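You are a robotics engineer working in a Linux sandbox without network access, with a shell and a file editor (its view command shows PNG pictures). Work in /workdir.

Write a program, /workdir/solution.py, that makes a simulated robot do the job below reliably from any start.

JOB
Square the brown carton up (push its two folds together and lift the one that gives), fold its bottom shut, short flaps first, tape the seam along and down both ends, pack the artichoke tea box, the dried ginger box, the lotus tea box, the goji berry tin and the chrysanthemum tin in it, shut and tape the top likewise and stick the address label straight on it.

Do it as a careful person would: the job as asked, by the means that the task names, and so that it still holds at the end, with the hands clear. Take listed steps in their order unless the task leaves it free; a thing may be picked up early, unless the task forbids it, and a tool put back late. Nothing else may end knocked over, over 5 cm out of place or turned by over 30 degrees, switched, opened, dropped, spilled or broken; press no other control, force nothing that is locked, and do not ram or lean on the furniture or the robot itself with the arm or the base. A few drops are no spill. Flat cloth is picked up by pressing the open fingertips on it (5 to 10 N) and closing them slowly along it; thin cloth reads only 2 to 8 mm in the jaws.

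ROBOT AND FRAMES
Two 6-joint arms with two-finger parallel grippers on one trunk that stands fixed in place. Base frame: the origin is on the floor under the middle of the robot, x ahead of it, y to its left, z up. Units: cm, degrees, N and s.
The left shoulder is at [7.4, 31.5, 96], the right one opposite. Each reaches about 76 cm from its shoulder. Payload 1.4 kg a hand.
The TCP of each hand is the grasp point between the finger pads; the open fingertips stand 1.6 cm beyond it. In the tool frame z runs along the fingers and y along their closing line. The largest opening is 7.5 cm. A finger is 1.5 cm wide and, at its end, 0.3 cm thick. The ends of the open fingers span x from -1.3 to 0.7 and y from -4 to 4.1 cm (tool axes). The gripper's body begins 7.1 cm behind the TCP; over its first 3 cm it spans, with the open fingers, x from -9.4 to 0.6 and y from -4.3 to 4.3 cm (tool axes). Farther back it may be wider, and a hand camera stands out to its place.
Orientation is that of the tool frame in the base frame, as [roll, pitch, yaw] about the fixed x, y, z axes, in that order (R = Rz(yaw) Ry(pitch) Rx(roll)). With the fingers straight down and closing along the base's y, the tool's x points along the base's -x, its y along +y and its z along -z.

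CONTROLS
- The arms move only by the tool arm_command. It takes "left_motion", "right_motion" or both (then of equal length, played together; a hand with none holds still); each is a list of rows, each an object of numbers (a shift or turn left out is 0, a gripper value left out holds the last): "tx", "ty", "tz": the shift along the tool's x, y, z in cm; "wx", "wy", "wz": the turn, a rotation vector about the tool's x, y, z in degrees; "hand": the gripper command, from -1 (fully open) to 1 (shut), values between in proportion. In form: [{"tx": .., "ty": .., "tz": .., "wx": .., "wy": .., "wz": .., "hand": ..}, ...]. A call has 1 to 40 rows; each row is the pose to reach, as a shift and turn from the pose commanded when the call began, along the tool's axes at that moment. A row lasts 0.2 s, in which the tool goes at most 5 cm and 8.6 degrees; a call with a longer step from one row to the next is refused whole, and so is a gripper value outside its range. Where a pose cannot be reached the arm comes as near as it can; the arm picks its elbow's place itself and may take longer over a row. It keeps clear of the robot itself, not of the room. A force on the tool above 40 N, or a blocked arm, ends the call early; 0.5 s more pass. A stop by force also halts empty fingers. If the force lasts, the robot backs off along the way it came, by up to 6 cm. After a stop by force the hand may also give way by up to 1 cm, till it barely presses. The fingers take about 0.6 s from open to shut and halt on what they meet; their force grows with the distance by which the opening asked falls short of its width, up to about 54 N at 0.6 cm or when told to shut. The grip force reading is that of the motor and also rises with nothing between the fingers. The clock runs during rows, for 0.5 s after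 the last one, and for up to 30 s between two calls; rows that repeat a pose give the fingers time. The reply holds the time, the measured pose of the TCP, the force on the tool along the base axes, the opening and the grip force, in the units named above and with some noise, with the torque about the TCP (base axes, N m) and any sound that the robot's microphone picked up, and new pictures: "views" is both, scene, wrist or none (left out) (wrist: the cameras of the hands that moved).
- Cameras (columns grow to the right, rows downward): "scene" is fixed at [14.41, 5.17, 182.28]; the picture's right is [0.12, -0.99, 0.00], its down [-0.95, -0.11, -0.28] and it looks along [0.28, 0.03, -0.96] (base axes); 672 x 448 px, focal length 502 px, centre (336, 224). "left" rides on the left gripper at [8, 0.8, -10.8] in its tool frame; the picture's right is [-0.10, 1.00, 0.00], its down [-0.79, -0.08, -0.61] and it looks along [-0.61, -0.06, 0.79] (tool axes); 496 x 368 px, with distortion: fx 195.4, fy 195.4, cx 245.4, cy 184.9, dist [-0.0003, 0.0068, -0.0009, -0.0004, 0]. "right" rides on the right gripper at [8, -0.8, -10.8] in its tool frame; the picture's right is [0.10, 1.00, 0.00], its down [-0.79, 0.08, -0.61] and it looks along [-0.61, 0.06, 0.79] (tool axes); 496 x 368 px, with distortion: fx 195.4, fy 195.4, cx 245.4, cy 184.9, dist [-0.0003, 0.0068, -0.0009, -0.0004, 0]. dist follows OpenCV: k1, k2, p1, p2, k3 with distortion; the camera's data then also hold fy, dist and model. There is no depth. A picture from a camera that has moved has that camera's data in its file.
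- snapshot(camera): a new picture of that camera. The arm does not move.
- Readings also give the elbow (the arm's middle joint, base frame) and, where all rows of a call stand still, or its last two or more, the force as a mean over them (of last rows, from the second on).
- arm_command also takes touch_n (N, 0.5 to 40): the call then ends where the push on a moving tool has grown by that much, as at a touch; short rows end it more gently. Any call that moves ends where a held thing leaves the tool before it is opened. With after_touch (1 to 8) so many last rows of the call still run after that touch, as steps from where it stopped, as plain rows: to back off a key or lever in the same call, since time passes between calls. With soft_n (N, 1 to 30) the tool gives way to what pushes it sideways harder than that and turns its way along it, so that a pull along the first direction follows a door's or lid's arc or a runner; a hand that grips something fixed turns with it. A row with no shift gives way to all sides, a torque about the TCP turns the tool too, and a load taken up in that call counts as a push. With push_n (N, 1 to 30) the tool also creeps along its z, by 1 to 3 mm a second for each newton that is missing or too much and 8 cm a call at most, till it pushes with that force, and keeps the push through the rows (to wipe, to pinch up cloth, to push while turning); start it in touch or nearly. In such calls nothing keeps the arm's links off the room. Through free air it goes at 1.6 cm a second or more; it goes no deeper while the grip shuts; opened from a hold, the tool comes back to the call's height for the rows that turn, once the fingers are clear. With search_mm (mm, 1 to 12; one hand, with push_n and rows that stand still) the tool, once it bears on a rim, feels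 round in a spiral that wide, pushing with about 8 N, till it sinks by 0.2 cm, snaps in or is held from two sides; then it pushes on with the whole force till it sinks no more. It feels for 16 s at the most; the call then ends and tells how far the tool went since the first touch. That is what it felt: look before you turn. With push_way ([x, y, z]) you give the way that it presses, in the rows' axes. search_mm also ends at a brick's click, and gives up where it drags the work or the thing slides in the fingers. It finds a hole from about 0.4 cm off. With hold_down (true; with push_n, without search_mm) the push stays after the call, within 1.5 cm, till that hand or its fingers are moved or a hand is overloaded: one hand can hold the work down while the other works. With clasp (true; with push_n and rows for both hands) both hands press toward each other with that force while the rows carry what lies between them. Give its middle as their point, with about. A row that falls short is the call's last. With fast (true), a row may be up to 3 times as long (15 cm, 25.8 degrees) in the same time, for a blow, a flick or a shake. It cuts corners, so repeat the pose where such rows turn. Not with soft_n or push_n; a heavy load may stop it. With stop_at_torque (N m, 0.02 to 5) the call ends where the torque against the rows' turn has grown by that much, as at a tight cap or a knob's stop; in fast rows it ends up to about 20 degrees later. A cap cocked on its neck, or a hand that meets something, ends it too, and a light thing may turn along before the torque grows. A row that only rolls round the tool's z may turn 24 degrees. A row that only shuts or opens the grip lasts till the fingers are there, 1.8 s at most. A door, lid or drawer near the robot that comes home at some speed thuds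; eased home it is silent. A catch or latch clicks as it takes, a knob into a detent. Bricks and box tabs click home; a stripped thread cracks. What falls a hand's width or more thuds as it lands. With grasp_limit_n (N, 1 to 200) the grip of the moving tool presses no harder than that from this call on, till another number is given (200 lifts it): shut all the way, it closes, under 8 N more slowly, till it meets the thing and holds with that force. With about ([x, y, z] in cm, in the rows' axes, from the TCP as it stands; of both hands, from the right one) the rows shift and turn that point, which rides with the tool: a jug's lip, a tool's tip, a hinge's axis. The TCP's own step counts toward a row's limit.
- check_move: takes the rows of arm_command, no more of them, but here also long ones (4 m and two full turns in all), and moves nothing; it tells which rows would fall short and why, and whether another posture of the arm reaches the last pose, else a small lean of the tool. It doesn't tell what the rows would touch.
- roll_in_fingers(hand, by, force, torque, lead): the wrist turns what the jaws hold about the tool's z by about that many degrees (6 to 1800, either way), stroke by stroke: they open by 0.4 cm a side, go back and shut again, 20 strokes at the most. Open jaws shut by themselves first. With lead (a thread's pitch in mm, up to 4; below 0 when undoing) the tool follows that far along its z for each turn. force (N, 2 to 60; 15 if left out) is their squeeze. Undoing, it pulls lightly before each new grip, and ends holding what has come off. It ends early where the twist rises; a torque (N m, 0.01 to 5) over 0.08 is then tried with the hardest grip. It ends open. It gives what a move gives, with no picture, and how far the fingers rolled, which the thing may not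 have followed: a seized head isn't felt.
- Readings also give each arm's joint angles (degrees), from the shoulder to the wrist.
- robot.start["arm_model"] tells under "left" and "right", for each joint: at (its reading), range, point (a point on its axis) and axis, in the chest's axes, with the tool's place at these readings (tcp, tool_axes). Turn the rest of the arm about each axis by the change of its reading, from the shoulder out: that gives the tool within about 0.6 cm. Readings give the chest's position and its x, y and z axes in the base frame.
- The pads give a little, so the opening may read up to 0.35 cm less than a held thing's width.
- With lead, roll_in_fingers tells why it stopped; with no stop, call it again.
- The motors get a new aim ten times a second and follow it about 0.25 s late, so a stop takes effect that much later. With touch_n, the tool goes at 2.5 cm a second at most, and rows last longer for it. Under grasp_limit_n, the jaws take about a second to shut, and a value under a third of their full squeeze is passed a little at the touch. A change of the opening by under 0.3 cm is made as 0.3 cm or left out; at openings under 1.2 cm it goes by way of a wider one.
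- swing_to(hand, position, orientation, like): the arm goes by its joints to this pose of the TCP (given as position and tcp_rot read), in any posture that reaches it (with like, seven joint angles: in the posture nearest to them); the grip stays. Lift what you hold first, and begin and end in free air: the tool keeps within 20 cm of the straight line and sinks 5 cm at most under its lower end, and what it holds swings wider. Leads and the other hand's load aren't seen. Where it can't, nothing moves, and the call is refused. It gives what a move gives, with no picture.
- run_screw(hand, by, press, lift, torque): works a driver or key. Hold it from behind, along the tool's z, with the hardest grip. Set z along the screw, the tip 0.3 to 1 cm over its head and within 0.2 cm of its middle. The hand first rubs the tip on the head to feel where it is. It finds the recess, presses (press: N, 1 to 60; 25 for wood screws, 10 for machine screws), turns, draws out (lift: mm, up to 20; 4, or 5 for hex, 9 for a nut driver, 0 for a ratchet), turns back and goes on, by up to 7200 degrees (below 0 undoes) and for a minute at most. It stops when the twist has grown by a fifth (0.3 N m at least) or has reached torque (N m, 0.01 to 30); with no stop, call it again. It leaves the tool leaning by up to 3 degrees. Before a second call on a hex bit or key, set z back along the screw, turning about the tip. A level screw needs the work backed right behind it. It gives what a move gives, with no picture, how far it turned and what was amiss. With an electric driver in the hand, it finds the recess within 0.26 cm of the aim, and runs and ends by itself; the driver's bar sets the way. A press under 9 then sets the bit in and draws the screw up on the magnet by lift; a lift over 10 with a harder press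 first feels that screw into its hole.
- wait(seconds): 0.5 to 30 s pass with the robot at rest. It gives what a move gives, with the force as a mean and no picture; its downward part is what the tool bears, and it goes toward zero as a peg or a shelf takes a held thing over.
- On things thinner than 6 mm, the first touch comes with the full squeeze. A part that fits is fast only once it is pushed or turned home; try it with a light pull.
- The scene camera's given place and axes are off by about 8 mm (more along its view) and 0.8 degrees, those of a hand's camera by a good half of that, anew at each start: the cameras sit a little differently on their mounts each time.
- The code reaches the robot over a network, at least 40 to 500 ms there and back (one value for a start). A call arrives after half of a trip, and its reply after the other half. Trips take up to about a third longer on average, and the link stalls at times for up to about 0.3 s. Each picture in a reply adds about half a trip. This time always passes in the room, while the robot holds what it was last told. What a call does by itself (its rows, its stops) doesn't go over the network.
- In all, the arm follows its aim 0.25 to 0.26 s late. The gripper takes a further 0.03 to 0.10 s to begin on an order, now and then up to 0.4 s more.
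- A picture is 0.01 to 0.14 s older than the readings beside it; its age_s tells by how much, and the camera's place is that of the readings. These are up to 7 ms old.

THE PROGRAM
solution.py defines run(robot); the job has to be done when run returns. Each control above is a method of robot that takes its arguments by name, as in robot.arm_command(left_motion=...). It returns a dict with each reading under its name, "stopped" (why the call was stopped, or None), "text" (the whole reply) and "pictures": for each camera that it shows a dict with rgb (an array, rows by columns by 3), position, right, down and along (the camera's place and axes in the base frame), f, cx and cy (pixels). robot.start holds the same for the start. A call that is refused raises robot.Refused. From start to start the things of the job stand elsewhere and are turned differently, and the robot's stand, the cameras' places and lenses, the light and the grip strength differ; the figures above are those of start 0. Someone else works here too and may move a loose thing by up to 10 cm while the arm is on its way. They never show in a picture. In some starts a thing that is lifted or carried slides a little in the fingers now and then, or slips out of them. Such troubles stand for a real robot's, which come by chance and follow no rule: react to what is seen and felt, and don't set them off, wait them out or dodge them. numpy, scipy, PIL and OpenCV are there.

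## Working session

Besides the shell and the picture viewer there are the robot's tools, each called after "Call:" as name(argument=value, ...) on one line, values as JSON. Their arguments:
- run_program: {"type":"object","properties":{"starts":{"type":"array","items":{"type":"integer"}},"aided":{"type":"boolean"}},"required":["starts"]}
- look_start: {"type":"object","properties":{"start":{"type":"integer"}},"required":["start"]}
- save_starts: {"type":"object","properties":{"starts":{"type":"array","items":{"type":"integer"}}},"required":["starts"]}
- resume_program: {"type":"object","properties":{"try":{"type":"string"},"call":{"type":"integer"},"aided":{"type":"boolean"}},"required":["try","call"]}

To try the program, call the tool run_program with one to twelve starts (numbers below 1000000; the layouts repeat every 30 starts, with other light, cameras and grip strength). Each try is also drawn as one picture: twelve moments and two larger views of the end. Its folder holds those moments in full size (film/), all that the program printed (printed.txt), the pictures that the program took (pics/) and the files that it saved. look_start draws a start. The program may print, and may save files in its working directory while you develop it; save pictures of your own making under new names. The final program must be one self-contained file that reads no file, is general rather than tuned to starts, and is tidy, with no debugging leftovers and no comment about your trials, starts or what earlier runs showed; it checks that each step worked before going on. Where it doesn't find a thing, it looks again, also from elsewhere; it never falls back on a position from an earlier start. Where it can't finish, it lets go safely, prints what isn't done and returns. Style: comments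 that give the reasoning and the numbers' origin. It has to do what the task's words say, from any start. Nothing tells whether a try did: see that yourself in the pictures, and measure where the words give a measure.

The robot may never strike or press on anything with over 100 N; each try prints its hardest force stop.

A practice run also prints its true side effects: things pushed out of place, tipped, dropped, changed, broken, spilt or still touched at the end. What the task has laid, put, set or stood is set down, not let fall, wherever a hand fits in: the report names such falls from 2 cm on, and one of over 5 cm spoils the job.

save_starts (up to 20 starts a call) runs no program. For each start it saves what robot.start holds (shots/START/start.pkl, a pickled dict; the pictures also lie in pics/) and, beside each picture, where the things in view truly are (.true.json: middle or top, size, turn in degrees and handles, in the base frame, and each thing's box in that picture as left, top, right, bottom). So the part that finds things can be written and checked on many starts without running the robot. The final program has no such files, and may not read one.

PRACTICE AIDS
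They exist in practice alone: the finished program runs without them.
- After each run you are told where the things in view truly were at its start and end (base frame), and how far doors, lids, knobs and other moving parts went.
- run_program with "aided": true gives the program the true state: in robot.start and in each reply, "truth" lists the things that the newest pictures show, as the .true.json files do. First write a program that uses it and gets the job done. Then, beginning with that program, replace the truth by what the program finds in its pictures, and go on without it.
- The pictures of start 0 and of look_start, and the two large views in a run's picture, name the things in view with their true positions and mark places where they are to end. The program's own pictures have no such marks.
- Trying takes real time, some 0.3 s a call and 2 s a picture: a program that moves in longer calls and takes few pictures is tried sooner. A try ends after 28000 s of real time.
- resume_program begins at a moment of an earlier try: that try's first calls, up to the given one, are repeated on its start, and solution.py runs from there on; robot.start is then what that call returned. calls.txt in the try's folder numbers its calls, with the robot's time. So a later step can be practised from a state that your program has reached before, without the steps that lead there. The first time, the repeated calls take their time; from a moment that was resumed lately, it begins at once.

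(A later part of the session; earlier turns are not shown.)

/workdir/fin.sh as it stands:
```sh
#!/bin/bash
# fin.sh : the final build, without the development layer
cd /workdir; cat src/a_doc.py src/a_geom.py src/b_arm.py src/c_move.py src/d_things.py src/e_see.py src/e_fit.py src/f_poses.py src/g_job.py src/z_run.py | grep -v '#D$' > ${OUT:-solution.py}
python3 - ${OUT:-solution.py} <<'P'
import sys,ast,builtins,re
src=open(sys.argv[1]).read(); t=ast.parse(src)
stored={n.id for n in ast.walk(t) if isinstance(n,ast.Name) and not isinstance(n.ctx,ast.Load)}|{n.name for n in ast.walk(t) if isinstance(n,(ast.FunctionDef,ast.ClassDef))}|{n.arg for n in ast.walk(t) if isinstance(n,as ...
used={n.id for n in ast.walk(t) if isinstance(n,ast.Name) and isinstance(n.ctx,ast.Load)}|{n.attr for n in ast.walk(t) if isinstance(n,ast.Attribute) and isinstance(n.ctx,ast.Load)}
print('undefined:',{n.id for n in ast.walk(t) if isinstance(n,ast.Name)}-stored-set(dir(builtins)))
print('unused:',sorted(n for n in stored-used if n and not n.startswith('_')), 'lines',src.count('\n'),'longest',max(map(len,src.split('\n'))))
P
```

```bash
cd /workdir; OUT=tmp/final.py ./fin.sh; sed -n 1,330p tmp/final.py
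```

```text
undefined: set()
unused: ['run'] lines 2376 longest 165
"""Squares a flat carton up, folds and tapes its bottom, packs it, shuts and tapes its top and labels it.

The parts, in this order: geometry; the arms' shape and reach; moving the soft arms; the things; pictures;
finding things; how the hands stand for each piece of work; the job. Units are cm, degrees, N and s.
"""
import collections
import contextlib
import copy
import functools
import itertools
import math
import re

import cv2
import numpy as np
from scipy.spatial import ConvexHull
from scipy.spatial.transform import Rotation

SIDES = ('left', 'right')
X, Y, Z = np.eye(3)


def vec(*v):
    return np.array(v, float)


def norm(v):
    return float(np.linalg.norm(v))


def unit(v):
    return np.asarray(v, float) / norm(v)


def sin(deg):
    return math.sin(math.radians(deg))


def cos(deg):
    return math.cos(math.radians(deg))


def wrap(deg, period=360):
    return (deg + period / 2) % period - period / 2


def heading(v):
    return math.degrees(math.atan2(v[1], v[0]))


def turn(v):
    """Rotation matrix of a rotation vector in degrees."""
    return cv2.Rodrigues(np.radians(np.asarray(v, float)))[0]


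def turn_of(R):
    return np.degrees(Rotation.from_matrix(R).as_rotvec())


def nearest_rotation(M):
    u, _, vt = np.linalg.svd(M)
    return u @ vt


def frame(z, y):
    """Axes with z as given and y as near to the given one as it can be."""
    z = unit(z)
    x = unit(np.cross(y, z))
    return np.column_stack([x, np.cross(z, x), z])


def tool(yaw=0, pitch=0, roll=0, spin=0):
    """Fingers down, then spun about themselves, raised to point ahead (pitch),
    leaned to point to the left (roll) and turned about the vertical (yaw)."""
    return turn(yaw * Z) @ turn(roll * X) @ turn(-pitch * Y) @ frame(-Z, Y) @ turn(spin * Z)


class Pose:
    """A place and its axes; 'a @ b' is b, given in a's axes."""

    def __init__(self, p=(0, 0, 0), R=None):
        self.p = np.array(p, float)
        self.R = np.eye(3) if R is None else R
        self.push = None

    def pushing(self, force, at=None):
        """This pose for a hand that is to push with a force (in the pose's outer axes) at a point of the tool."""
        pose = Pose(self.p, self.R)
        pose.push = (np.asarray(force, float), TIP if at is None else at)
        return pose

    def __matmul__(self, other):
        if isinstance(other, Pose):
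            pose = Pose(self.p + self.R @ other.p, self.R @ other.R)
            pose.push = other.push and (self.R @ other.push[0], other.push[1])
            return pose
        return self.p + np.asarray(other, float) @ self.R.T

    def __add__(self, shift):
        return Pose(self.p + shift, self.R)

    def __sub__(self, shift):
        return Pose(self.p - shift, self.R)

    def inv(self):
        return Pose(-self.R.T @ self.p, self.R.T)

    def toward(self, other, share):
        return Pose(self.p + share * (other.p - self.p), self.R @ turn(share * turn_of(self.R.T @ other.R)))

    def gap(self, other):
        return norm(other.p - self.p), norm(turn_of(self.R.T @ other.R))


TIP = vec(0, 0, 1.6)  # the fingertips in the tool frame


def tip_at(point, R):
    return Pose(point - R @ TIP, R)


# ---------------------------------------------------------------- the arms' shape and reach

JOINTS = [0, 1, 3, 4, 5, 6]  # the third of the seven readings belongs to no joint
SQUARE = vec(0, 0, 90, 0, 90, 0)  # the posture with the upper arm upright and the rest pointing ahead
WRIST = vec(-4.45, 0, -16.7)  # where the last two axes cross, in the tool frame (arm model)


def beads(a, b, radius, count):
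    """Balls (x, y, z, radius) in a row."""
    return np.c_[np.linspace(a, b, count), np.full(count, radius)]


def hand_balls(opening):
    """The gripper in its tool frame: two wedge-shaped fingers, the body and the camera on its stalk."""
    balls = [beads((8, 0, -10.8), (9, 0, -12.2), 2, 2), beads((1, 0, -13), (6, 0, -13), 1, 3)]
    for s in (1, -1):
        y = s * opening / 2
        balls += [beads((-0.3, y, 1.1), (-0.3, y + s, -6), 0.8, 5), beads((-1.6, y, -0.8), (-7.6, y + s, -6), 0.8, 5),
                  beads((-8.2, 3.4 * s, -7.8), (-0.7, 3.3 * s, -8.3), 1.6, 4), [(-7.9, 3.4 * s, -7.6, 2.2)]]
    return np.vstack(balls)


class Chain:
    """Kinematics of one arm, from the robot's own arm model. Joint angles come in rows."""

    def __init__(self, start, side):
        model, chest = start['arm_model'][side], np.array(start['chest position'])
        self.zero = np.array(model['at'])[JOINTS]
        self.low, self.high = np.array(model['range'])[JOINTS].T
        self.points = np.array(model['point'])[JOINTS] + chest
        self.axes = np.array([unit(model['axis'][j]) for j in JOINTS])
        self.tcp = Pose(np.array(model['tcp']) + chest, nearest_rotation(np.array(model['tool_axes']).T))
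        self.points, self.axes, self.tcp, self.zero = *self.links(SQUARE), self.pose(SQUARE), SQUARE
        _, shoulder, elbow, bend, _, _ = self.points
        wrist = self.tcp @ WRIST
        self.upper, self.fore, self.stub = norm(elbow - shoulder), norm(bend - elbow), norm(wrist - bend)
        self.straight = math.degrees(math.asin((bend - elbow)[2] / self.fore))
        self.low[2] = self.straight + 10  # the elbow keeps some bend, so that it can still give
        # The links as the scene camera shows them, by the joint that each one follows.
        self.balls = {1: beads(shoulder + 9 * Z, elbow, 4.5, 4),
                      2: beads(elbow + [3, 0, 5], bend, 4, 6),
                      3: beads(wrist + 6 * Z, wrist, 3.6, 2),
                      4: beads(wrist + 3 * X, wrist + 6 * X, 3.4, 2)}

    def frames(self, Q):
        """For each joint, how its link has turned and shifted from the square posture."""
        angles = np.radians(np.atleast_2d(Q) - self.zero)[:, :, None, None]
        R, t, frames = np.eye(3), np.zeros(3), []
        for j, (point, axis) in enumerate(zip(self.points, self.axes)):
            K = np.cross(np.eye(3), axis)
            own = np.eye(3) + np.sin(angles[:, j]) * K + (1 - np.cos(angles[:, j])) * (K @ K)
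            t, R = t + (R @ (point - own @ point)[..., None])[..., 0], R @ own
            frames.append((R, t))
        return frames

    def links(self, q):
        frames = self.frames(q)
        return (np.array([R[0] @ point + t[0] for (R, t), point in zip(frames, self.points)]),
                np.array([R[0] @ axis for (R, _), axis in zip(frames, self.axes)]))

    def poses(self, Q):
        return [Pose(t, R) @ self.tcp for R, t in zip(*self.frames(Q)[-1])]

    def pose(self, q):
        return self.poses(q)[0]

    def solve(self, poses):
        """Joint angles for poses, elbow up. A pose too far away gets a straight elbow."""
        R, wrist = np.array([p.R for p in poses]), np.array([p @ WRIST for p in poses]) - self.points[0]
        base = np.arctan2(wrist[:, 1], wrist[:, 0])
        out = np.c_[np.cos(base), np.sin(base), 0 * base]
        along = R[:, :, 2]
        pitch = np.arctan2(-along[:, 2], (along * out).sum(1))
        sway = np.arcsin(np.clip((along * np.cross(Z, out)).sum(1), -1, 1))
        under = -np.sin(pitch)[:, None] * out - np.cos(pitch)[:, None] * Z
        roll = np.arctan2((np.cross(R[:, :, 0], under) * along).sum(1), (R[:, :, 0] * under).sum(1))
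        shoulder = self.points[1] - self.points[0]
        r = np.hypot(*wrist.T[:2]) - shoulder[0] - self.stub * np.cos(pitch)
        z = wrist[:, 2] - shoulder[2] + self.stub * np.sin(pitch)
        bend = np.arccos(np.clip((r * r + z * z - self.upper ** 2 - self.fore ** 2) / (2 * self.upper * self.fore), -1, 1))
        lean = np.arctan2(r, z) - np.arctan2(self.fore * np.sin(bend), self.upper + self.fore * np.cos(bend))
        elbow = bend + math.radians(self.straight)
        sense = np.sign(self.axes[0, 2])  # the two arms count these three joints as mirror images
        return np.degrees(np.c_[sense * base, lean, elbow, pitch - lean - elbow + np.pi / 2, np.pi / 2 - sense * sway, -sense * roll])

    def margin(self, Q):
        """Degrees left to the nearest joint limit."""
        return np.minimum(Q - self.low, self.high - Q).min(-1)

    def body(self, Q, hand):
        """The arm's balls and those given in the tool frame, as (postures, balls, 4)."""
        frames = self.frames(Q)
        parts = [*self.balls.items(), (5, np.c_[self.tcp @ hand[:, :3], hand[:, 3]])]
        centres = np.concatenate([b[:, :3] @ frames[j][0].transpose(0, 2, 1) + frames[j][1][:, None] for j, b in parts], 1)
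        radii = np.concatenate([b[:, 3] for _, b in parts])
        return np.dstack([centres, np.broadcast_to(radii, centres.shape[:2])])


class Block:
    """A box to keep clear of: its middle's pose and its size."""

    def __init__(self, pose, size):
        self.pose, self.half = pose, np.asarray(size, float) / 2

    def gap(self, balls):
        d = abs(self.pose.inv() @ balls[..., :3]) - self.half
        return (np.linalg.norm(np.maximum(d, 0), axis=-1) + np.minimum(d.max(-1), 0) - balls[..., 3]).min(-1)


def gap_between(a, b):
    """The least gap between two sets of balls, posture by posture."""
    squares = (a[..., :3] ** 2).sum(-1)[:, :, None] + (b[..., :3] ** 2).sum(-1)[:, None] - 2 * a[..., :3] @ b[..., :3].transpose(0, 2, 1)
    return (np.sqrt(np.maximum(squares, 0)) - a[:, :, None, 3] - b[:, None, :, 3]).min((1, 2))


# ---------------------------------------------------------------- moving the arms

STIFFNESS = vec(80, 80, 80, 10, 10, 10)  # N m per radian, from how far the tool gives under a known force
ROW_S, CALL_ROWS = 0.2, 40
CLEAR, APART = 3, 7  # gaps kept on the way: to things, and between the arms (the robot itself halts at 5)


class Trouble(Exception):
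    """A step has not worked."""


def other(side):
    return 'right' if side == 'left' else 'left'


class Arms:
    """Moves the arms to poses in the base frame. The joints are soft, so the pose sent (the
    aim) lies beyond the pose wanted (the goal) by what the push and the load will bend them."""

    def __init__(self, robot, obstacles):
        self.robot, self.obstacles, self.reply = robot, obstacles, robot.start
        self.chain = {s: Chain(robot.start, s) for s in SIDES}
        self.fault = {s: np.zeros(6) for s in SIDES}  # what the joints' readings are off by; the cameras find it
        self.read = {s: self.reading(s) for s in SIDES}
        self.goal, self.aim = dict(self.read), dict(self.read)
        self.adrift = set()  # arms whose aim the robot has changed on its own
        self.load = dict.fromkeys(SIDES)  # a weight as an upward force, and its point in the tool frame
        self.held = dict.fromkeys(SIDES, np.zeros((0, 4)))  # balls in the tool frame
        self.rips = 0  # how often the microphone has heard tape come off the roll
        self.dice = np.random.default_rng(0)

    def call(self, control, **args):
        try:
            self.reply = getattr(self.robot, control)(**args)
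        except self.robot.Refused as refusal:
            raise Trouble('the robot has refused a move: %s' % refusal)
        self.read = {s: self.reading(s) for s in SIDES}
        self.rips += len(re.findall(r'\brip\b', self.reply['text']))
        return self.reply

    def reading(self, side):
        angles = self.reply[side + '_tcp_rot']
        return Pose(self.reply[side + '_position'], Rotation.from_euler('xyz', angles, degrees=True).as_matrix())

    def pose(self, side):
        """Where the tool truly is."""
        chain, q = self.chain[side], np.array(self.reply[side + '_joint angles'])[JOINTS]
        read, true = chain.poses([q, q + self.fault[side]])
        return true @ read.inv() @ self.read[side]

    def tip(self, side):
        return self.pose(side) @ TIP

    def width(self, side):
        return self.reply[side + '_width']

    def hand(self, side):
        return np.vstack([hand_balls(self.width(side)), self.held[side]])

    def balls(self, side, pose):
        return self.chain[side].body(self.chain[side].solve([pose]), self.hand(side))

    def aims(self, side, goals):
        chain, aims = self.chain[side], []
        for goal, q in zip(goals, chain.solve(goals)):
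            now, bend = chain.pose(q), -self.fault[side]
            for force, at in filter(None, (goal.push, self.load[side])):
                points, axes = chain.links(q)
                bend = bend + np.degrees(np.cross(axes, (now @ at - points) / 100) @ force / STIFFNESS)
            aims.append(chain.pose(q + bend) @ now.inv() @ goal)
        return aims

    def move(self, **args):
        if not self.try_move(**args):
            raise Trouble('an arm was held up')

    def try_move(self, speed=20, spin=40, opening=None, late=False, rest=0, one_call=False, **args):
        """Straight lines through the poses given as left= and right= (cm/s and degrees/s, for all or for each; faster if it has to be
        one call), then so many rows of rest. The fingers take their opening at once, or late. Tells whether the arms went all the way."""
        goals = {s: args.pop(s) for s in SIDES if s in args}
        goals = {s: [g] if isinstance(g, Pose) else g for s, g in goals.items()}
        ways = {s: [self.aim[s], *self.aims(s, g)] for s, g in goals.items()}
        for haste in np.arange(1, 1.5, 0.04):
            rows = {s: r + r[-1:] * rest for s, r in rows_along(ways, haste * np.array(speed), spin).items()}
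            count = max(map(len, rows.values()))
            if count <= CALL_ROWS or not one_call:
                break
        for first in range(0, count, CALL_ROWS):
            part = {s: r[first:first + CALL_ROWS] for s, r in rows.items()}
            reply = self.call('arm_command', **{s + '_motion': [self.row(s, pose, None if late and k < count - 3 else opening)
                                                                for k, pose in enumerate(part[s], first)] for s in part}, **args)
            self.goal.update({s: goals[s][-1] for s in part})
            self.aim.update({s: part[s][-1] for s in part})
            if reply['stopped'] or 'out of reach' in reply['text']:
```

```bash
cd /workdir; sed -n 330,640p tmp/final.py
```

```text
            if reply['stopped'] or 'out of reach' in reply['text']:
                for s in SIDES if reply['stopped'] else part:
                    self.lose_aim(s, part.get(s), reply)
                return False
        return True

    def lose_aim(self, side, rows, reply):
        """After a stop the robot keeps both tools where they are; after a row out of reach, it aims about at that row."""
        short = re.search(r'out of reach[^\n]*?row (\d+)', reply['text'])
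        self.goal[side] = self.pose(side)
        if short and not reply['stopped']:
            self.aim[side] = rows[min(max(int(short[1]) - 2, 0), len(rows) - 1)]
        else:
            self.aim[side], = self.aims(side, [self.goal[side]])
        self.adrift.add(side)

    def row(self, side, pose, opening):
        step = self.aim[side].inv() @ pose
        row = dict(zip(('tx', 'ty', 'tz', 'wx', 'wy', 'wz'), map(float, np.r_[step.p, turn_of(step.R)].round(4))))
        if opening and side in opening:
            row['hand'] = float(np.clip(1 - 2 * opening[side] / 7.5, -1, 1))
        return row

    def grip(self, side, opening, **args):
        """Under a force limit the fingers creep, so this waits till they are there or stand still."""
        for _ in range(5):
            before = self.width(side)
            self.try_move(**{side: self.goal[side]}, opening={side: opening}, rest=2, **args)
            if min(abs(self.width(side) - before) - 0.1, abs(self.width(side) - opening) - 0.5) < 0:
                break
        return self.width(side)

    def wait(self, seconds):
        self.call('wait', seconds=seconds)

    def regain_aim(self, side):
        """Rows count from the robot's aim; swing_to sets that outright. Only in free air."""
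        aim, = self.aims(side, [self.goal[side]])
        with contextlib.suppress(Trouble):
            if not self.call('swing_to', hand=side, position=aim.p.tolist(), like=self.reply[side + '_joint angles'],
                             orientation=Rotation.from_matrix(aim.R).as_euler('xyz', degrees=True).tolist())['stopped']:
                self.aim[side] = aim
                self.adrift.discard(side)
                return
        self.goal[side] = self.pose(side)
        self.aim[side], = self.aims(side, [self.goal[side]])

    def travel(self, opening=None, **goals):
        """Through free air to these poses, round whatever is in the way; both arms at once where they can.
        The fingers move only at the end, lest they shut on something in passing."""
        for _ in range(3):
            for side in sorted(self.adrift & set(goals)):
                self.regain_aim(side)
            blocks = self.obstacles()
            if len(goals) == 2 and self.together(goals, blocks, opening) or self.in_turn(goals, blocks, opening):
                astray = {s for s in goals if self.pose(s).gap(goals[s])[0] > 2.5}  # they come to rest within 1.5 cm of a true aim
                if not astray:
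                    return
                self.adrift |= astray
            else:  # off what it has met, or in from the end of its reach
                met = self.reply['stopped']
                if met and 'left the tool' in met:
                    raise Trouble('a thing has slipped out of the fingers')
                for side in sorted(self.adrift & set(goals)):
                    pose = self.pose(side)
                    self.try_move(**{side: pose + (2 * Z if met else 4 * unit(self.chain[side].points[1] - pose.p))}, speed=8)
        raise Trouble('an arm cannot get where it has to go')

    def in_turn(self, goals, blocks, opening):
        order = sorted(goals, key=lambda s: -gap_between(self.balls(s, goals[s]), self.balls(other(s), self.goal[other(s)]))[0])
        return all(self.follow({s: self.route(s, goals[s], blocks, self.balls(other(s), self.goal[other(s)]))}, opening) for s in order)

    def together(self, goals, blocks, opening):
        routes = {s: self.route(s, goals[s], blocks, None) for s in SIDES}
        count = max(rows[-1] for _, rows, _ in routes.values())
        left, right = (self.chain[s].body(resample(*routes[s][:2], count), self.hand(s)) for s in SIDES)
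        gaps = gap_between(left, right)
        return gaps.min() > min(APART, gaps[0], gaps[-1]) - 0.5 and self.follow(routes, opening)

    def follow(self, routes, opening):
        count = max(rows[-1] for _, rows, _ in routes.values())
        ways = {s: self.chain[s].poses(resample(Q, rows, count))[1:-1] + [goal] for s, (Q, rows, goal) in routes.items()}
        return self.try_move(**ways, speed=24, spin=42, opening=opening, late=True)

    def route(self, side, goal, blocks, other_arm):
        """The way on which the joints turn evenly if that is free, else the best of many ways
        over two points in between. Gives postures, the rows it takes to get to each, and the goal."""
        chain, start = self.chain[side], self.goal[side]
        ends = chain.solve([start, goal])
        best = np.linspace(*ends, 4)
        cost, = self.shortfall(side, best[None], blocks, other_arm)
        for spread in (6, 10, 14, 5, 3):
            if cost <= 0:
                break
            shifts = self.dice.normal(0, spread / 2, (40, 2, 3)) + [0, 0, 0.7 * spread]
            if spread > 5:
                bases = [start.toward(goal, share) for pair in self.dice.uniform(0, 0.35, (40, 2)) for share in (pair[0], 1 - pair[1])]
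            else:
                bases, shifts = chain.poses(best[1:3]) * 40, shifts - [0, 0, 0.5 * spread]
            vias = chain.solve([base + shift for base, shift in zip(bases, shifts.reshape(-1, 3))])
            vias = np.clip(vias, chain.low + [4, 4, 10, 4, 4, 4], chain.high - 4).reshape(40, 2, 6)
            ways = np.concatenate([np.tile(ends[0], (40, 1, 1)), vias, np.tile(ends[1], (40, 1, 1))], 1)
            costs = self.shortfall(side, ways, blocks, other_arm)
            pick = np.argmin(costs + 1e-4 * np.linalg.norm(np.diff(ways, axis=1), axis=2).sum(1))
            if costs[pick] < cost:
                best, cost = ways[pick], costs[pick]
        Q = np.vstack([np.linspace(a, b, 12, endpoint=False) for a, b in zip(best, best[1:])] + [ends[1:]])
        poses = chain.poses(Q)
        steps = [a.gap(b) for a, b in zip(poses, poses[1:])]
        return Q, np.cumsum([0] + [max(far / 4.2, round_ / 7.6, 1e-6) for far, round_ in steps]), goal

    def shortfall(self, side, ways, blocks, other_arm):
        """By how much each way comes too near to anything. Near its ends it may be as near as they are."""
        shares = np.linspace(0, 1, 9, endpoint=False)[:, None]
        Q = (ways[:, :-1, None] * (1 - shares) + ways[:, 1:, None] * shares).reshape(len(ways), -1, 6)
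        Q = np.concatenate([Q, ways[:, -1:]], 1)
        balls = self.chain[side].body(Q.reshape(-1, 6), self.hand(side))[:, 4:]
        gaps = [block.gap(balls) - CLEAR for block in blocks]
        if other_arm is not None:
            gaps.append(gap_between(balls, other_arm) - APART)
        gaps = np.reshape(gaps, (-1, *Q.shape[:2]))
        places = balls[:, :, :3].mean(1).reshape(*Q.shape[:2], 3)
        wanted = np.minimum(0, np.minimum(*(gaps[..., k, None] + 0.1 * np.linalg.norm(places - places[:, k, None], axis=2) for k in (0, -1))))
        return np.maximum(wanted - 0.4 - gaps, 0).max((0, 2))

    def ease(self, side, poses, blocks, hand):
        """How comfortable poses are: the gap to things in cm, or less if a joint is near its end (8 degrees count 1 cm)."""
        chain = self.chain[side]
        Q = chain.solve(poses)
        balls = chain.body(Q, hand)[:, 4:]
        return np.min([chain.margin(Q) / 8] + [block.gap(balls) for block in blocks], axis=0)


def rows_along(ways, speed, spin):
    """The arms pass their poses together; one that has fewer waits at its last."""
    rows = {s: [] for s in ways}
    for k, (pace, rate, _) in enumerate(np.broadcast(speed, spin, range(max(map(len, ways.values())) - 1))):
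        legs = {s: (way[min(k, len(way) - 1)], way[min(k + 1, len(way) - 1)]) for s, way in ways.items()}
        far, round_ = np.max([a.gap(b) for a, b in legs.values()], axis=0)
        count = max(1, math.ceil(max(far / pace, round_ / rate) / ROW_S - 1e-6))
        for s, (a, b) in legs.items():
            rows[s] += [a.toward(b, (i + 1) / count) for i in range(count)]
    return rows


def resample(Q, rows, count):
    at = np.linspace(0, rows[-1], max(2, math.ceil(count) + 1))
    return np.column_stack([np.interp(at, rows, q) for q in Q.T])


# ---------------------------------------------------------------- the things (sizes in cm)

TABLE = 74.0
LONG, WIDE, HIGH, FLAP, CARD = 22.0, 15.0, 10.1, 7.6, 0.35  # the carton: inside length and width, walls, flaps, card
SPRUNG = 52  # degrees that a folded long flap keeps when it is let go
FLAT = 2  # degrees between the walls of the flat carton
OUT = dict(near=-X, left=Y, far=X, right=-Y)  # its walls, as it stands before the robot
ENDS = dict(upper=1, lower=-1)


def spot(x, y, yaw):
    return Pose([x, y, TABLE], turn(yaw * Z))


def yaw_of(pose):
    return heading(pose.R[:, 0])


def hinge(wall):
    """Where a flap turns, seen from the middle of the rim. The short flaps lie one card lower."""
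    return OUT[wall] * (WIDE + CARD) / 2 if wall in ('near', 'far') else OUT[wall] * (LONG + CARD) / 2 - CARD * Z


def on_flap(wall, angle, along, off=0):
    """A point so far along a flap that is folded in by an angle, and so far off its middle plane."""
    return hinge(wall) + along * (Z * cos(angle) - OUT[wall] * sin(angle)) + off * flap_normal(wall, angle)


def flap_normal(wall, angle):
    return OUT[wall] * cos(angle) + Z * sin(angle)


class Carton:
    """The carton as twelve plates. Its own axes: x across, y along the seam, z to the upper end.
    While it lies, that end points at the robot and the far wall is on top."""

    def __init__(self, place, lying=True, shear=FLAT):
        self.place, self.lying, self.shear = place, lying, shear
        self.flaps = {(end, wall): 0.0 for end in ENDS for wall in OUT}

    def copy(self, **changes):
        twin = Carton(self.place, self.lying, self.shear)
        twin.flaps = dict(self.flaps)
        vars(twin).update(changes)
        return twin

    @property
    def shut(self):
        """With one end folded shut it cannot shear."""
        return 90 in self.flaps.values()

    @property
    def pose(self):
        if self.lying:
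            return self.place @ Pose((CARD + WIDE / 2 * sin(self.shear)) * Z, turn(-90 * Y))
        return self.place + (HIGH / 2 + (CARD / 2 if self.flaps['lower', 'near'] else FLAP)) * Z

    @property
    def rim(self):
        return self.pose @ Pose(HIGH / 2 * Z)

    def rim_at(self, wall):
        """The rim's axes as one wall has them: an end wall turns with the shear."""
        middle = Pose(OUT[wall] * LONG / 2)
        return self.rim @ middle @ Pose(R=turn((self.shear - 90) * (wall in SIDES) * Z)) @ middle.inv()

    @property
    def floor(self):
        """Under the middle of the wall that it lies on."""
        return self.place @ Pose(WIDE / 2 * cos(self.shear) * Y)

    def set_flaps(self, angle, *walls):
        self.flaps.update({('upper', wall): angle for wall in walls})

    def turn_over(self):
        """Name its parts anew once it lies with the other end toward the robot."""
        mirror = dict(near='far', far='near', left='left', right='right')
        self.flaps = {(end, wall): self.flaps['lower' if end == 'upper' else 'upper', mirror[wall]] for end, wall in self.flaps}
        self.lying = True

    def plates(self):
        """Each wall and flap as a block whose x is its outward normal."""
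        slant = vec(sin(self.shear), -cos(self.shear), 0)
        plates, pose = {}, self.pose
        for wall, out in OUT.items():
            if wall in ('near', 'far'):
                normal, middle, size, width = out, out[0] * slant * WIDE / 2, (CARD, LONG, HIGH), LONG
            else:
                normal, middle, size, width = out[1] * np.cross(Z, slant), out * LONG / 2, (CARD, WIDE, HIGH - 2 * CARD), WIDE - 2 * CARD
            own = pose @ Pose(middle + normal * CARD / 2, np.column_stack([normal, np.cross(Z, normal), Z]))
            plates[wall] = Block(own, size)
            for end, sign in ENDS.items():
                fold = Pose(sign * size[2] / 2 * Z, turn(-sign * self.flaps[end, wall] * Y))
                plates[end, wall] = Block(own @ fold @ Pose(sign * FLAP / 2 * Z), (CARD, width, FLAP))
        return plates

    def as_seen(self):
        """The same with one lid for the flaps of an end that is shut, as its seam hardly shows."""
        plates = self.plates()
        for end, sign in ENDS.items():
            if all(self.flaps[end, wall] == 90 for wall in OUT):
                plates = {key: plate for key, plate in plates.items() if key[0] != end}
                plates[end] = Block(self.pose @ Pose(sign * HIGH / 2 * Z), (WIDE + 2 * CARD, LONG + CARD, CARD))
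        return plates

    def points(self):
        """Points all over it, as balls of no size."""
        grid = np.array([(0, a, b) for a in np.linspace(-1, 1, 5) for b in (-1, 1)])
        return np.vstack([np.c_[plate.pose @ (grid * plate.half), np.zeros(len(grid))] for plate in self.plates().values()])


# The tape gun's axes: from the middle of its roller, x away from the handle, y toward the roll, z along the roller.
ROLLER_R, GUN_HALF = 1.25, 2.9
GUN_BLOCKS = [((-10.5, 5.9, 0), (10.6, 10.6, 5.8)), ((-2.1, 0.9, 0), (6.8, 4.4, 5.8)), ((-23, 3.1, 0), (13, 2.4, 3))]
GUN_BALLS = np.vstack([beads((0, 0, -1.6), (0, 0, 1.6), ROLLER_R, 2), beads((-3, 1, -1.2), (-3, 1, 1.2), 1.7, 2),
                       beads((-17, 3.1, 0), (-28.5, 3.1, 0), 1.6, 5),
                       [(-10.4 + 2.4 * cos(a), 6 + 2.4 * sin(a), 0, 3) for a in range(0, 360, 60)]])
GUN_WEIGHT, GUN_BALANCE = 4.9, vec(-15.5, 3.8, 0)

BOX, TIN = vec(7.8, 4.6, 4.0), vec(5.3, 5.3, 4.0)
GOODS = {'artichoke tea box': BOX, 'dried ginger box': BOX, 'lotus tea box': BOX, 'goji berry tin': TIN, 'chrysanthemum tin': TIN}
GRIPPED = {'tape gun': 2.2, 'address label': 0, **{name: size[1] for name, size in GOODS.items()}}  # the opening that holds each
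BOARD_TOP = TABLE + 0.8  # the goods stand on a cutting board

# The label's axes: from its middle, x along it into the feeder.
LABEL = vec(11.4, 7.6, 0.04)
LABEL_TOP = TABLE + 7.5
FEEDER, FEEDER_PLACE = vec(10.7, 11.9, 7.3), Pose([2.95, 0, -3.85])

# The table's axes start at its near left corner, and the instruction board's under the middle of its foot.
TABLE_OUTLINE = [(0, 0), (0, -84.4), (32.3, -105.2), (59.8, -105.2), (59.8, 0)]
BOARD, BOARD_LEAN = vec(0.3, 42.2, 30.4), Pose(R=turn(29 * Y)) @ Pose(15.2 * Z)

# What to keep clear of, as (pose, size) in each thing's axes. With the table go the ornament on it and the water cooler beside it.
BLOCKS = {'table': [(Pose([50, -15, 3]), (18, 20, 8)), (Pose([49, -12, 6]), (11, 12, 12)), (Pose([50, 20, 6]), (45, 34, 90))],
          'instruction board': [(BOARD_LEAN, BOARD + 1)],
          'tape gun': [(Pose(middle), size) for middle, size in GUN_BLOCKS],
          'label feeder': [(Pose(-0.4 * X), FEEDER + [1, 0, 0.4])],
          'address label': [(Pose(), LABEL + 0.4 * Z)],
          **{name: [(Pose(), size)] for name, size in GOODS.items()}}
ROBOT = [Block(Pose([4.5, 0, 87]), (24, 84, 5)), Block(Pose([0, 0, 120]), (8, 8, 70))]  # its base plate and camera mast


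class World:
    """Where everything was last seen or put."""

    def __init__(self):
        self.carton = None
        self.places = {}  # of the other things, by name
        self.holder = {}  # the hand that holds a thing; its place is then in that tool's frame

    def room(self, without=()):
        """What stands on and around the table, but for the carton."""
        return ROBOT + [Block(place @ pose, size) for name, place in self.places.items()
                        if name not in without and name not in self.holder for pose, size in BLOCKS[name]]

    def table(self):
        return Block(self.places['table'] @ Pose([30, -52, -2]), (60, 104, 4))

    def obstacles(self):
        if not self.carton:  # nothing is known yet, but nothing on the table is higher than this
```

```bash
cd /workdir; sed -n 640,960p tmp/final.py
```

```text
        if not self.carton:  # nothing is known yet, but nothing on the table is higher than this
            return ROBOT + [Block(Pose([60, 0, TABLE]), (80, 130, 16))]
        return self.room() + [self.table()] + list(self.carton.plates().values())

    def from_edge(self, points):
        """How far points lie inside the table's near edge and its cut right corner."""
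        x, y, _ = np.moveaxis(self.places['table'].inv() @ points[..., :3], -1, 0)
        return np.minimum(x, (y + 84) * cos(32) + x * sin(32))


# ---------------------------------------------------------------- pictures

# Colours are points (log red/green, log green/blue) after white balance. Glare and print draw a colour toward grey
# and shade deepens it, so each is a sector of that plane: its direction, half its width, and its least strength.
WOOD = vec(0.30, 0.37)
COLOURS = dict(green=(131, 26, 0.15), pink=(-15, 12, 0.2), red=(16, 11, 0.45), yellow=(82, 6, 0.85), orange=(63, 6.5, 0.85))


def soft(v):
    """A smooth step from 0 to 1 about v = 0."""
    return 0.5 + 0.5 * np.tanh(v)


class View:
    """One picture with, for each material, how much each pixel looks like it."""

    def __init__(self, name, picture, cast=(0, 0)):
        self.read = Pose(picture['position'], nearest_rotation(np.column_stack([picture[k] for k in ('right', 'down', 'along')])))
        self.f, self.centre = picture['f'], vec(picture['cx'], picture['cy'])
        self.dist = picture.get('dist', np.zeros(5))
        self.rgb = cv2.GaussianBlur(picture['rgb'].astype(np.float32), (0, 0), 0.7) + 6
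        log = np.log(cv2.GaussianBlur(self.rgb, (0, 0), 0.8))
        self.light = log.mean(2) - np.percentile(log.mean(2), 97)
        self.chroma = log[..., :2] - log[..., 1:]
        self.name, self.cast, self.maps = name, cast, {}
        self.hidden = np.zeros((math.ceil(log.shape[0] / 6), math.ceil(log.shape[1] / 6)), bool)  # by the arms, in cells of 6 pixels

    def project(self, camera, points):
        """Pixels of points; those behind the camera or far outside the picture go to (-99, -99)."""
        local = camera.inv() @ points
        ahead = local[..., 2:] > 0.55 * np.linalg.norm(local[..., :2], axis=-1, keepdims=True) + 0.5
        flat = local[..., :2] / np.where(ahead, local[..., 2:], 1e3)
        r2 = (flat ** 2).sum(-1, keepdims=True)
        k1, k2, p1, p2, k3 = self.dist
        flat = flat * (1 + r2 * (k1 + r2 * (k2 + r2 * k3)) + 2 * flat @ [[p2], [p1]]) + r2 * vec(p2, p1)
        return np.where(ahead, flat * self.f + self.centre, -99)

    def inside(self, pixels, margin=3):
        return ((pixels > margin) & (pixels < vec(*self.light.shape[::-1]) - 1 - margin)).all(-1)

    def hide(self, camera, balls, parts):
        rows, columns = np.indices(self.hidden.shape) * 6 + 2.5
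        flat = (np.c_[columns.ravel(), rows.ravel()] - self.centre) / self.f
        points = camera @ np.c_[flat * (1 - self.dist[1] * (flat ** 2).sum(1, keepdims=True) ** 2), np.ones(len(flat))]
        hidden = behind_balls(balls, camera.p, points) | np.isfinite(entries(parts, camera.p, points).min(1))
        self.hidden = cv2.dilate(hidden.reshape(self.hidden.shape).astype(np.uint8), np.ones((3, 3))) > 0

    def free(self, pixels):
        cells = np.clip(pixels // 6, 0, np.array(self.hidden.shape[::-1]) - 1).astype(int)
        return ~self.hidden[cells[..., 1], cells[..., 0]]

    def colour_cast(self):
        """From the table, which is most of the brown in front of the robot, and the least yellow of it."""
        pixels = self.project(self.read, np.array([[(x, y, TABLE) for x in range(32, 80)] for y in range(-40, 40)]))
        chroma = sample(self.chroma, pixels)[self.inside(pixels) & (sample(self.light, pixels) > -2)]
        chroma = chroma[np.linalg.norm(chroma - WOOD, axis=1) < 0.2]
        yellowness = chroma[:, 1] - chroma[:, 0]
        return np.median(chroma[yellowness <= np.percentile(yellowness, 70)], 0) - WOOD

    def map(self, material):
        if material not in self.maps:
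            chroma, lit = self.chroma - self.cast, soft((self.light + 2.5) / 0.25)
            if material in ('card', 'wood'):
                yellower = cv2.GaussianBlur(chroma[..., 1] - chroma[..., 0], (0, 0), 1) - (WOOD[1] - WOOD[0])
                like = soft((0.13 - abs(yellower - 0.04)) / 0.03) * soft((chroma.sum(2) - 0.38) / 0.06) * lit
                if material == 'card':  # it is yellower than the table by 0.07, but less so in the light that the table throws back
                    like = np.maximum(like * (0.45 + 0.55 * soft((yellower - 0.03) / 0.025)), self.map('orange'))  # or it is taped
            elif material == 'white':
                like = soft((0.19 - np.linalg.norm(chroma, axis=2)) / 0.05) * soft((self.light + 0.55) / 0.2)
            elif material in ('dark', 'finger'):
                like = np.maximum(soft((0.42 - np.linalg.norm(chroma, axis=2)) / 0.12) * soft((-0.9 - self.light) / 0.3), 1 - lit)
            else:
                hue, half, least = COLOURS[material]
                strength, off = np.linalg.norm(chroma, axis=2), abs(wrap(np.degrees(np.arctan2(chroma[..., 1], chroma[..., 0])) - hue))
                like = soft((0.05 + strength * np.radians(half - off)) / 0.04) * soft((strength - least + 0.5 * np.minimum(self.light + 1.3, 0)) / 0.08)
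            self.maps[material] = like.astype(np.float32)
        return self.maps[material]


def sample(image, pixels):
    """The picture's values at a table of pixels."""
    if not pixels.size:
        return np.zeros(pixels.shape[:2] + image.shape[2:])
    return cv2.remap(image, pixels.astype(np.float32), None, cv2.INTER_LINEAR, borderMode=cv2.BORDER_REPLICATE)


class Solid:
    """A convex body in its own axes: the planes of its faces, and its edges with the faces that meet in them."""

    def __init__(self, corners):
        hull = ConvexHull(corners)
        self.planes = np.unique(hull.equations.round(4) + 0.0, axis=0)
        pairs = [(i, k, j) for i, around in enumerate(hull.neighbors) for k, j in enumerate(around)
                 if i < j and hull.equations[i, :3] @ hull.equations[j, :3] < 0.9999]
        self.ends = hull.points[[np.delete(hull.simplices[i], k) for i, k, _ in pairs]]
        self.faces = hull.equations[[[i, j] for i, _, j in pairs]]


@functools.lru_cache(None)
def cuboid(*size):
    return Solid(np.array(list(itertools.product(*[(-s / 2, s / 2) for s in size]))))


def prism(outline, low, high):
    return Solid(np.array([(x, y, z) for x, y in outline for z in (low, high)]))


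def cylinder(radius, low, high):
    return prism([(1.006 * radius * cos(a), 1.006 * radius * sin(a)) for a in range(0, 360, 15)], low, high)


# A solid at a pose. One without a material only hides what lies behind it.
Part = collections.namedtuple('Part', 'solid pose material owner', defaults=[None])


def entries(parts, eye, points):
    """Where the rays from the eye through the points enter each part, as a share of the way (inf: never)."""
    normals = np.vstack([part.solid.planes[:, :3] @ part.pose.R.T for part in parts])
    heights = np.concatenate([part.solid.planes @ np.r_[part.pose.inv() @ eye, 1] for part in parts])
    first = np.cumsum([0] + [len(part.solid.planes) for part in parts[:-1]])
    rates = (points - eye) @ normals.T + 1e-12
    shares = -heights / rates
    enter = np.maximum.reduceat(np.where(rates < 0, shares, -np.inf), first, 1)
    leave = np.minimum.reduceat(np.where(rates > 0, shares, np.inf), first, 1)
    return np.where((enter < leave) & (enter > 0), enter, np.inf)


def behind_balls(balls, eye, points):
    rays, centres = points - eye, balls[:, :3] - eye
    along = rays / np.linalg.norm(rays, axis=1, keepdims=True) @ centres.T
    return (((centres ** 2).sum(1) - along ** 2 < balls[:, 3] ** 2) & (along > 0)).any(1)


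class Outline:
    """Points on the parts' visible contours in one view, about every 6 pixels."""

    def __init__(self, view, camera, parts, everywhere=False):
        eye, rows = camera.p, []
        for k, part in enumerate(parts):
            facing = part.solid.faces @ np.r_[part.pose.inv() @ eye, 1] > 0
            contour = (facing[:, 0] != facing[:, 1]) & bool(part.material)
            ends = part.pose @ part.solid.ends[contour]
            rows.append(np.c_[ends.reshape(-1, 6), part.solid.faces[contour, :, :3].sum(1) @ part.pose.R.T, np.full(len(ends), k)])
        rows = np.vstack(rows)
        counts = np.ceil(np.linalg.norm(rows[:, 3:6] - rows[:, :3], axis=1) / 0.35).astype(int)
        shares = np.concatenate([(np.arange(n) + 0.5) / n for n in counts])[:, None]
        rows = np.repeat(rows, counts, 0)
        points = rows[:, :3] + shares * (rows[:, 3:6] - rows[:, :3])
        pixels = view.project(camera, points)
        steps = np.linalg.norm(view.project(camera, points + (rows[:, 3:6] - rows[:, :3]) / np.repeat(counts, counts)[:, None]) - pixels, axis=1)
        keep = view.inside(pixels) & (np.diff(np.cumsum(np.minimum(steps, 6)) // 6, prepend=0) > 0)
        rows, points, pixels = rows[keep], points[keep], pixels[keep]
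        outward = np.cross(rows[:, 3:6] - rows[:, :3], points - eye)
        outward *= (np.sign((outward * rows[:, 6:9]).sum(1)) / np.linalg.norm(outward, axis=1))[:, None]
        normals = (outward @ camera.R)[:, :2]
        scale = view.f / (camera.inv() @ points)[:, 2] / np.linalg.norm(normals, axis=1)  # pixels per cm
        own = rows[:, 9].astype(int)
        behind = entries(parts, eye, points + outward * (2.5 / scale)[:, None])
        keep = (behind.min(1) > 1 - 0.6 / np.linalg.norm(points - eye, axis=1)) & (entries(parts, eye, points + 0.02 * outward).min(1) > 0.995)
        materials = np.array([str(part.material) for part in parts])
        inner = np.isfinite(behind.min(1)) & (materials[behind.argmin(1)] == materials[own])  # the same material lies behind
        keep &= np.where(materials[own] == 'finger', ~inner, view.free(pixels) | everywhere)
        self.part, self.points, self.pixels, self.outward, self.scale = own[keep], points[keep], pixels[keep], outward[keep], scale[keep]
        self.normals = (normals / np.linalg.norm(normals, axis=1, keepdims=True))[keep]
        self.material, self.inner = materials[self.part], inner[keep]

    def match(self, view, reach):
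        """The four best edges in the picture across each point: their offsets in pixels, and strengths from 0 to 1."""
        steps = np.arange(-reach - 4, reach + 5)
        lines = self.pixels[:, None] + steps[:, None] * self.normals[:, None]
        aside = 1.5 * self.normals[:, None, ::-1] * [1, -1]
        colour = sum(sample(view.rgb, lines + k * aside) for k in (-1, 0, 1))
        change = (colour[:, 5:-3] - colour[:, 3:-5]) / (colour[:, 5:-3] + colour[:, 3:-5] + 60)
        contrast = np.sqrt(change.mean(2) ** 2 + 12 * change.var(2))
        slope = np.linalg.norm(colour[:, 5:-3] - colour[:, 3:-5], axis=2) * np.sqrt(contrast / (abs(change.mean(2)) + 0.3 * contrast + 1e-6))
        like = np.zeros(lines.shape[:2])
        for material in set(self.material):
            like[self.material == material] = sample(view.map(material), lines[self.material == material])
        within, beyond = (like[:, :-8] + like[:, 1:-7] + like[:, 2:-6]) / 3, (like[:, 6:-2] + like[:, 7:-1] + like[:, 8:]) / 3
        strength = contrast ** 2 / (contrast ** 2 + 0.04 ** 2) * np.where(self.inner[:, None], 0.6 * np.maximum(within, beyond), within * (1 - 0.8 * beyond))
        before, here, after = slope[:, :-2], slope[:, 1:-1], slope[:, 2:]
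        free = view.inside(lines[:, 5:-5], 1) & (view.free(lines[:, 5:-5]) | (self.material == 'finger')[:, None])
        strength = strength[:, 1:-1] * ((here >= before) & (here > after) & free)
        offsets = steps[5:-5] + 0.5 * (before - after) / np.minimum(before + after - 2 * here, -1e-6)
        best = np.argsort(-strength, 1)[:, :4]
        return np.clip(np.take_along_axis(offsets, best, 1), -reach, reach), np.take_along_axis(strength, best, 1)


# ---------------------------------------------------------------- finding things, and the arms' own errors

CAMERAS = ('scene', *SIDES)
GOODS_COLOURS = dict(zip(GOODS, ('green', 'orange', 'pink', 'red', 'yellow')))
SHAPES = {
    'table': [Part(prism(TABLE_OUTLINE, -2.9, 0), Pose(), 'wood'), Part(cuboid(16, 18, 6), Pose([51, -14, 3]), None)],  # with the ornament on it
    'instruction board': [Part(cuboid(*BOARD), BOARD_LEAN, 'white')],
    'tape gun': [Part(cylinder(3.8, -0.05, 0.05), Pose([-10.55, 5.85, 2.45]), 'red'), Part(cylinder(5.33, -2.4, 2.4), Pose([-10.55, 5.85, 0]), 'orange'),
                 Part(cuboid(12.9, 2, 2.85), Pose([-23, 3.1, 0]), 'red'), Part(cylinder(1.15, -0.05, 0.05), Pose(2.6 * Z), 'dark'),
                 Part(cuboid(6.8, 4.4, 4.8), Pose([-2.1, 0.9, 0]), None)],
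    'label feeder': [Part(cuboid(*FEEDER), Pose(), 'dark')],
    'address label': [Part(cuboid(*LABEL), Pose(), 'white')],
    **{name: [Part(cuboid(*BOX) if size is BOX else cylinder(TIN[0] / 2, -2, 2), Pose(), GOODS_COLOURS[name])] for name, size in GOODS.items()}}
# The pointed end of a finger, from its inner face, and the rest of the hand, which hides what lies behind it.
FINGER = [(1.55, 0.6, -0.55, 0.26), (-0.7, 0.6, -2.25, 0.67), (-3.2, 0.6, -4, 1.64)]  # sections: z, x of the front and the rear, thickness
FINGERS = [(sign, Solid(np.array([corner for z, front, rear, thick in piece for corner in ((front, 0, z), (rear, 0, z), (front, sign * thick, z))])))
           for sign in (1, -1) for piece in zip(FINGER, FINGER[1:])]
PALM, FINGER_ROOT = Part(cuboid(10.2, 11.5, 10.8), Pose([-4.3, 0, -11.7]), None), cuboid(10, 3, 3.4)


TINS = [name for name, size in GOODS.items() if size is TIN]
# Each thing's height over the table, and the turns to try in a search.
LOOSE = {'tape gun': (GUN_HALF, np.arange(-180, 180, 8)), 'address label': (LABEL_TOP - TABLE, np.arange(-84, 85, 12)),
         **{name: (BOARD_TOP - TABLE + 2, np.zeros(1) if name in TINS else np.arange(-90, 90, 15)) for name in GOODS}}
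SLIDE = vec(0.3, 0.1, 0.3, 0.5, 0.9, 0.5)  # how a thing may sit in the fingers: their pads fix three of its six freedoms


def moved(pose, by):
    """A pose shifted (cm) and turned about its own origin (degrees)."""
    return Pose(pose.p + by[:3], turn(by[3:6]) @ pose.R)


def on_table(shift, yaw, lift=0):
    """A doubt of a thing that stands on something."""
    return vec(shift, shift, lift, 0, 0, yaw)


def carton_doubt(shift, yaw, shear=0.5, flaps=0):
    return np.r_[on_table(shift, yaw), shear, np.broadcast_to(flaps, 4)]


class Eyes:
    """Fits the outlines of known shapes to the pictures. One Kalman filter estimates all at once: the things'
    places, how each camera sits on its mount, and what the joints' readings are off by. A hand's camera
    sees its own fingers, so it ties the true fingertips to the things."""

    def __init__(self, robot, arms, world):
        self.robot, self.arms, self.world = robot, arms, world
        self.casts = {}
        self.mount = {s: arms.read[s].inv() @ View(s, robot.start['pictures'][s]).read for s in SIDES}
        self.skew = {name: np.zeros(6) for name in CAMERAS}
        self.slots, self.cov = {}, np.zeros((0, 0))
        self.views, self.seen, self.postures, self.left_out = [], {}, {}, set()
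        self.doubt('scene', (0.8, 0.8, 1.6, 0.8, 0.8, 0.8))
        for side in SIDES:
            self.doubt(side, (0.4, 0.4, 0.9, 0.5, 0.5, 0.5))
            self.doubt(side + ' arm', (1.5, 1.5, 1.8, 2.2, 2, 1.8))
        # The fingers start wide open, which tells how far away the camera sits.
        self.fit([View(s, robot.start['pictures'][s]) for s in SIDES], (14, 6, 4))

    # ------------------------------------------------------------ what is estimated

    def doubt(self, name, sigma, anew=False):
        """Add to the uncertainty of something, or start it anew."""
        if name not in self.slots:
            self.slots[name] = len(self.cov) + np.arange(len(sigma))
            self.cov = np.pad(self.cov, (0, len(sigma)))
        slot = self.slots[name]
        if anew:
            self.settle(slot)
        self.cov[slot, slot] += np.square(sigma)

    def settle(self, slot):
        self.cov[slot], self.cov[:, slot] = 0, 0

    def nudge(self, name, by):
        if name in CAMERAS:
            self.skew[name] = self.skew[name] + by
        elif name.endswith(' arm'):
            self.arms.fault[name[:-4]] = self.arms.fault[name[:-4]] + by
        elif name == 'carton':  # as any thing, and then its shear and its upper flaps
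            carton = self.world.carton
            carton.place = moved(carton.place, by)
            floor, carton.shear = carton.floor, carton.shear + by[6]
            carton.place = floor @ Pose(-WIDE / 2 * cos(carton.shear) * Y)
            for wall, angle in zip(OUT, by[7:]):
                carton.flaps['upper', wall] += angle * (carton.flaps['upper', wall] != 90)  # a shut one stays shut
        elif name in self.world.holder:
            self.world.places[name] = moved(Pose(), by) @ self.world.places[name]
        elif name in self.world.places:
            self.world.places[name] = moved(self.world.places[name], by)

    def parts(self, name):
        world = self.world
        if name == 'carton':
            plates = world.carton.as_seen() if world.carton else {}
            return [Part(cuboid(*2 * plate.half), plate.pose, 'card', name) for key, plate in plates.items() if key not in self.left_out]
        if name in SIDES:
            place, half = self.arms.pose(name), self.arms.width(name) / 2
            shapes = [Part(solid, Pose(sign * half * Y), 'finger') for sign, solid in FINGERS] + [PALM]
            shapes += [Part(FINGER_ROOT, Pose([-4.3, sign * (half + 1.5), -4.8]), None) for sign in (1, -1)]
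        else:
            place, shapes = self.place(name), SHAPES[name]
        return [Part(part.solid, place @ part.pose, part.material, name) for part in shapes]

    def camera(self, view):
        nominal = view.read if view.name == 'scene' else self.arms.pose(view.name) @ self.mount[view.name]
        return nominal @ moved(Pose(), self.skew[view.name])

    def everything(self, view):
        """Only a hand's own camera is near enough to make out its fingers."""
        return [part for name in ['carton', *self.world.places] + [view.name] * (view.name in SIDES) for part in self.parts(name)]

    # ------------------------------------------------------------ fitting

    def take(self, *cameras):
        arms, self.views = self.arms, []
        for name in cameras:
            reply = self.robot.snapshot(camera=name)
            view = View(name, reply['pictures'][name])
            if name in SIDES:  # the arm may have crept since its last reading
                arms.read[name] = view.read @ self.mount[name].inv()
            if name not in self.casts:
```

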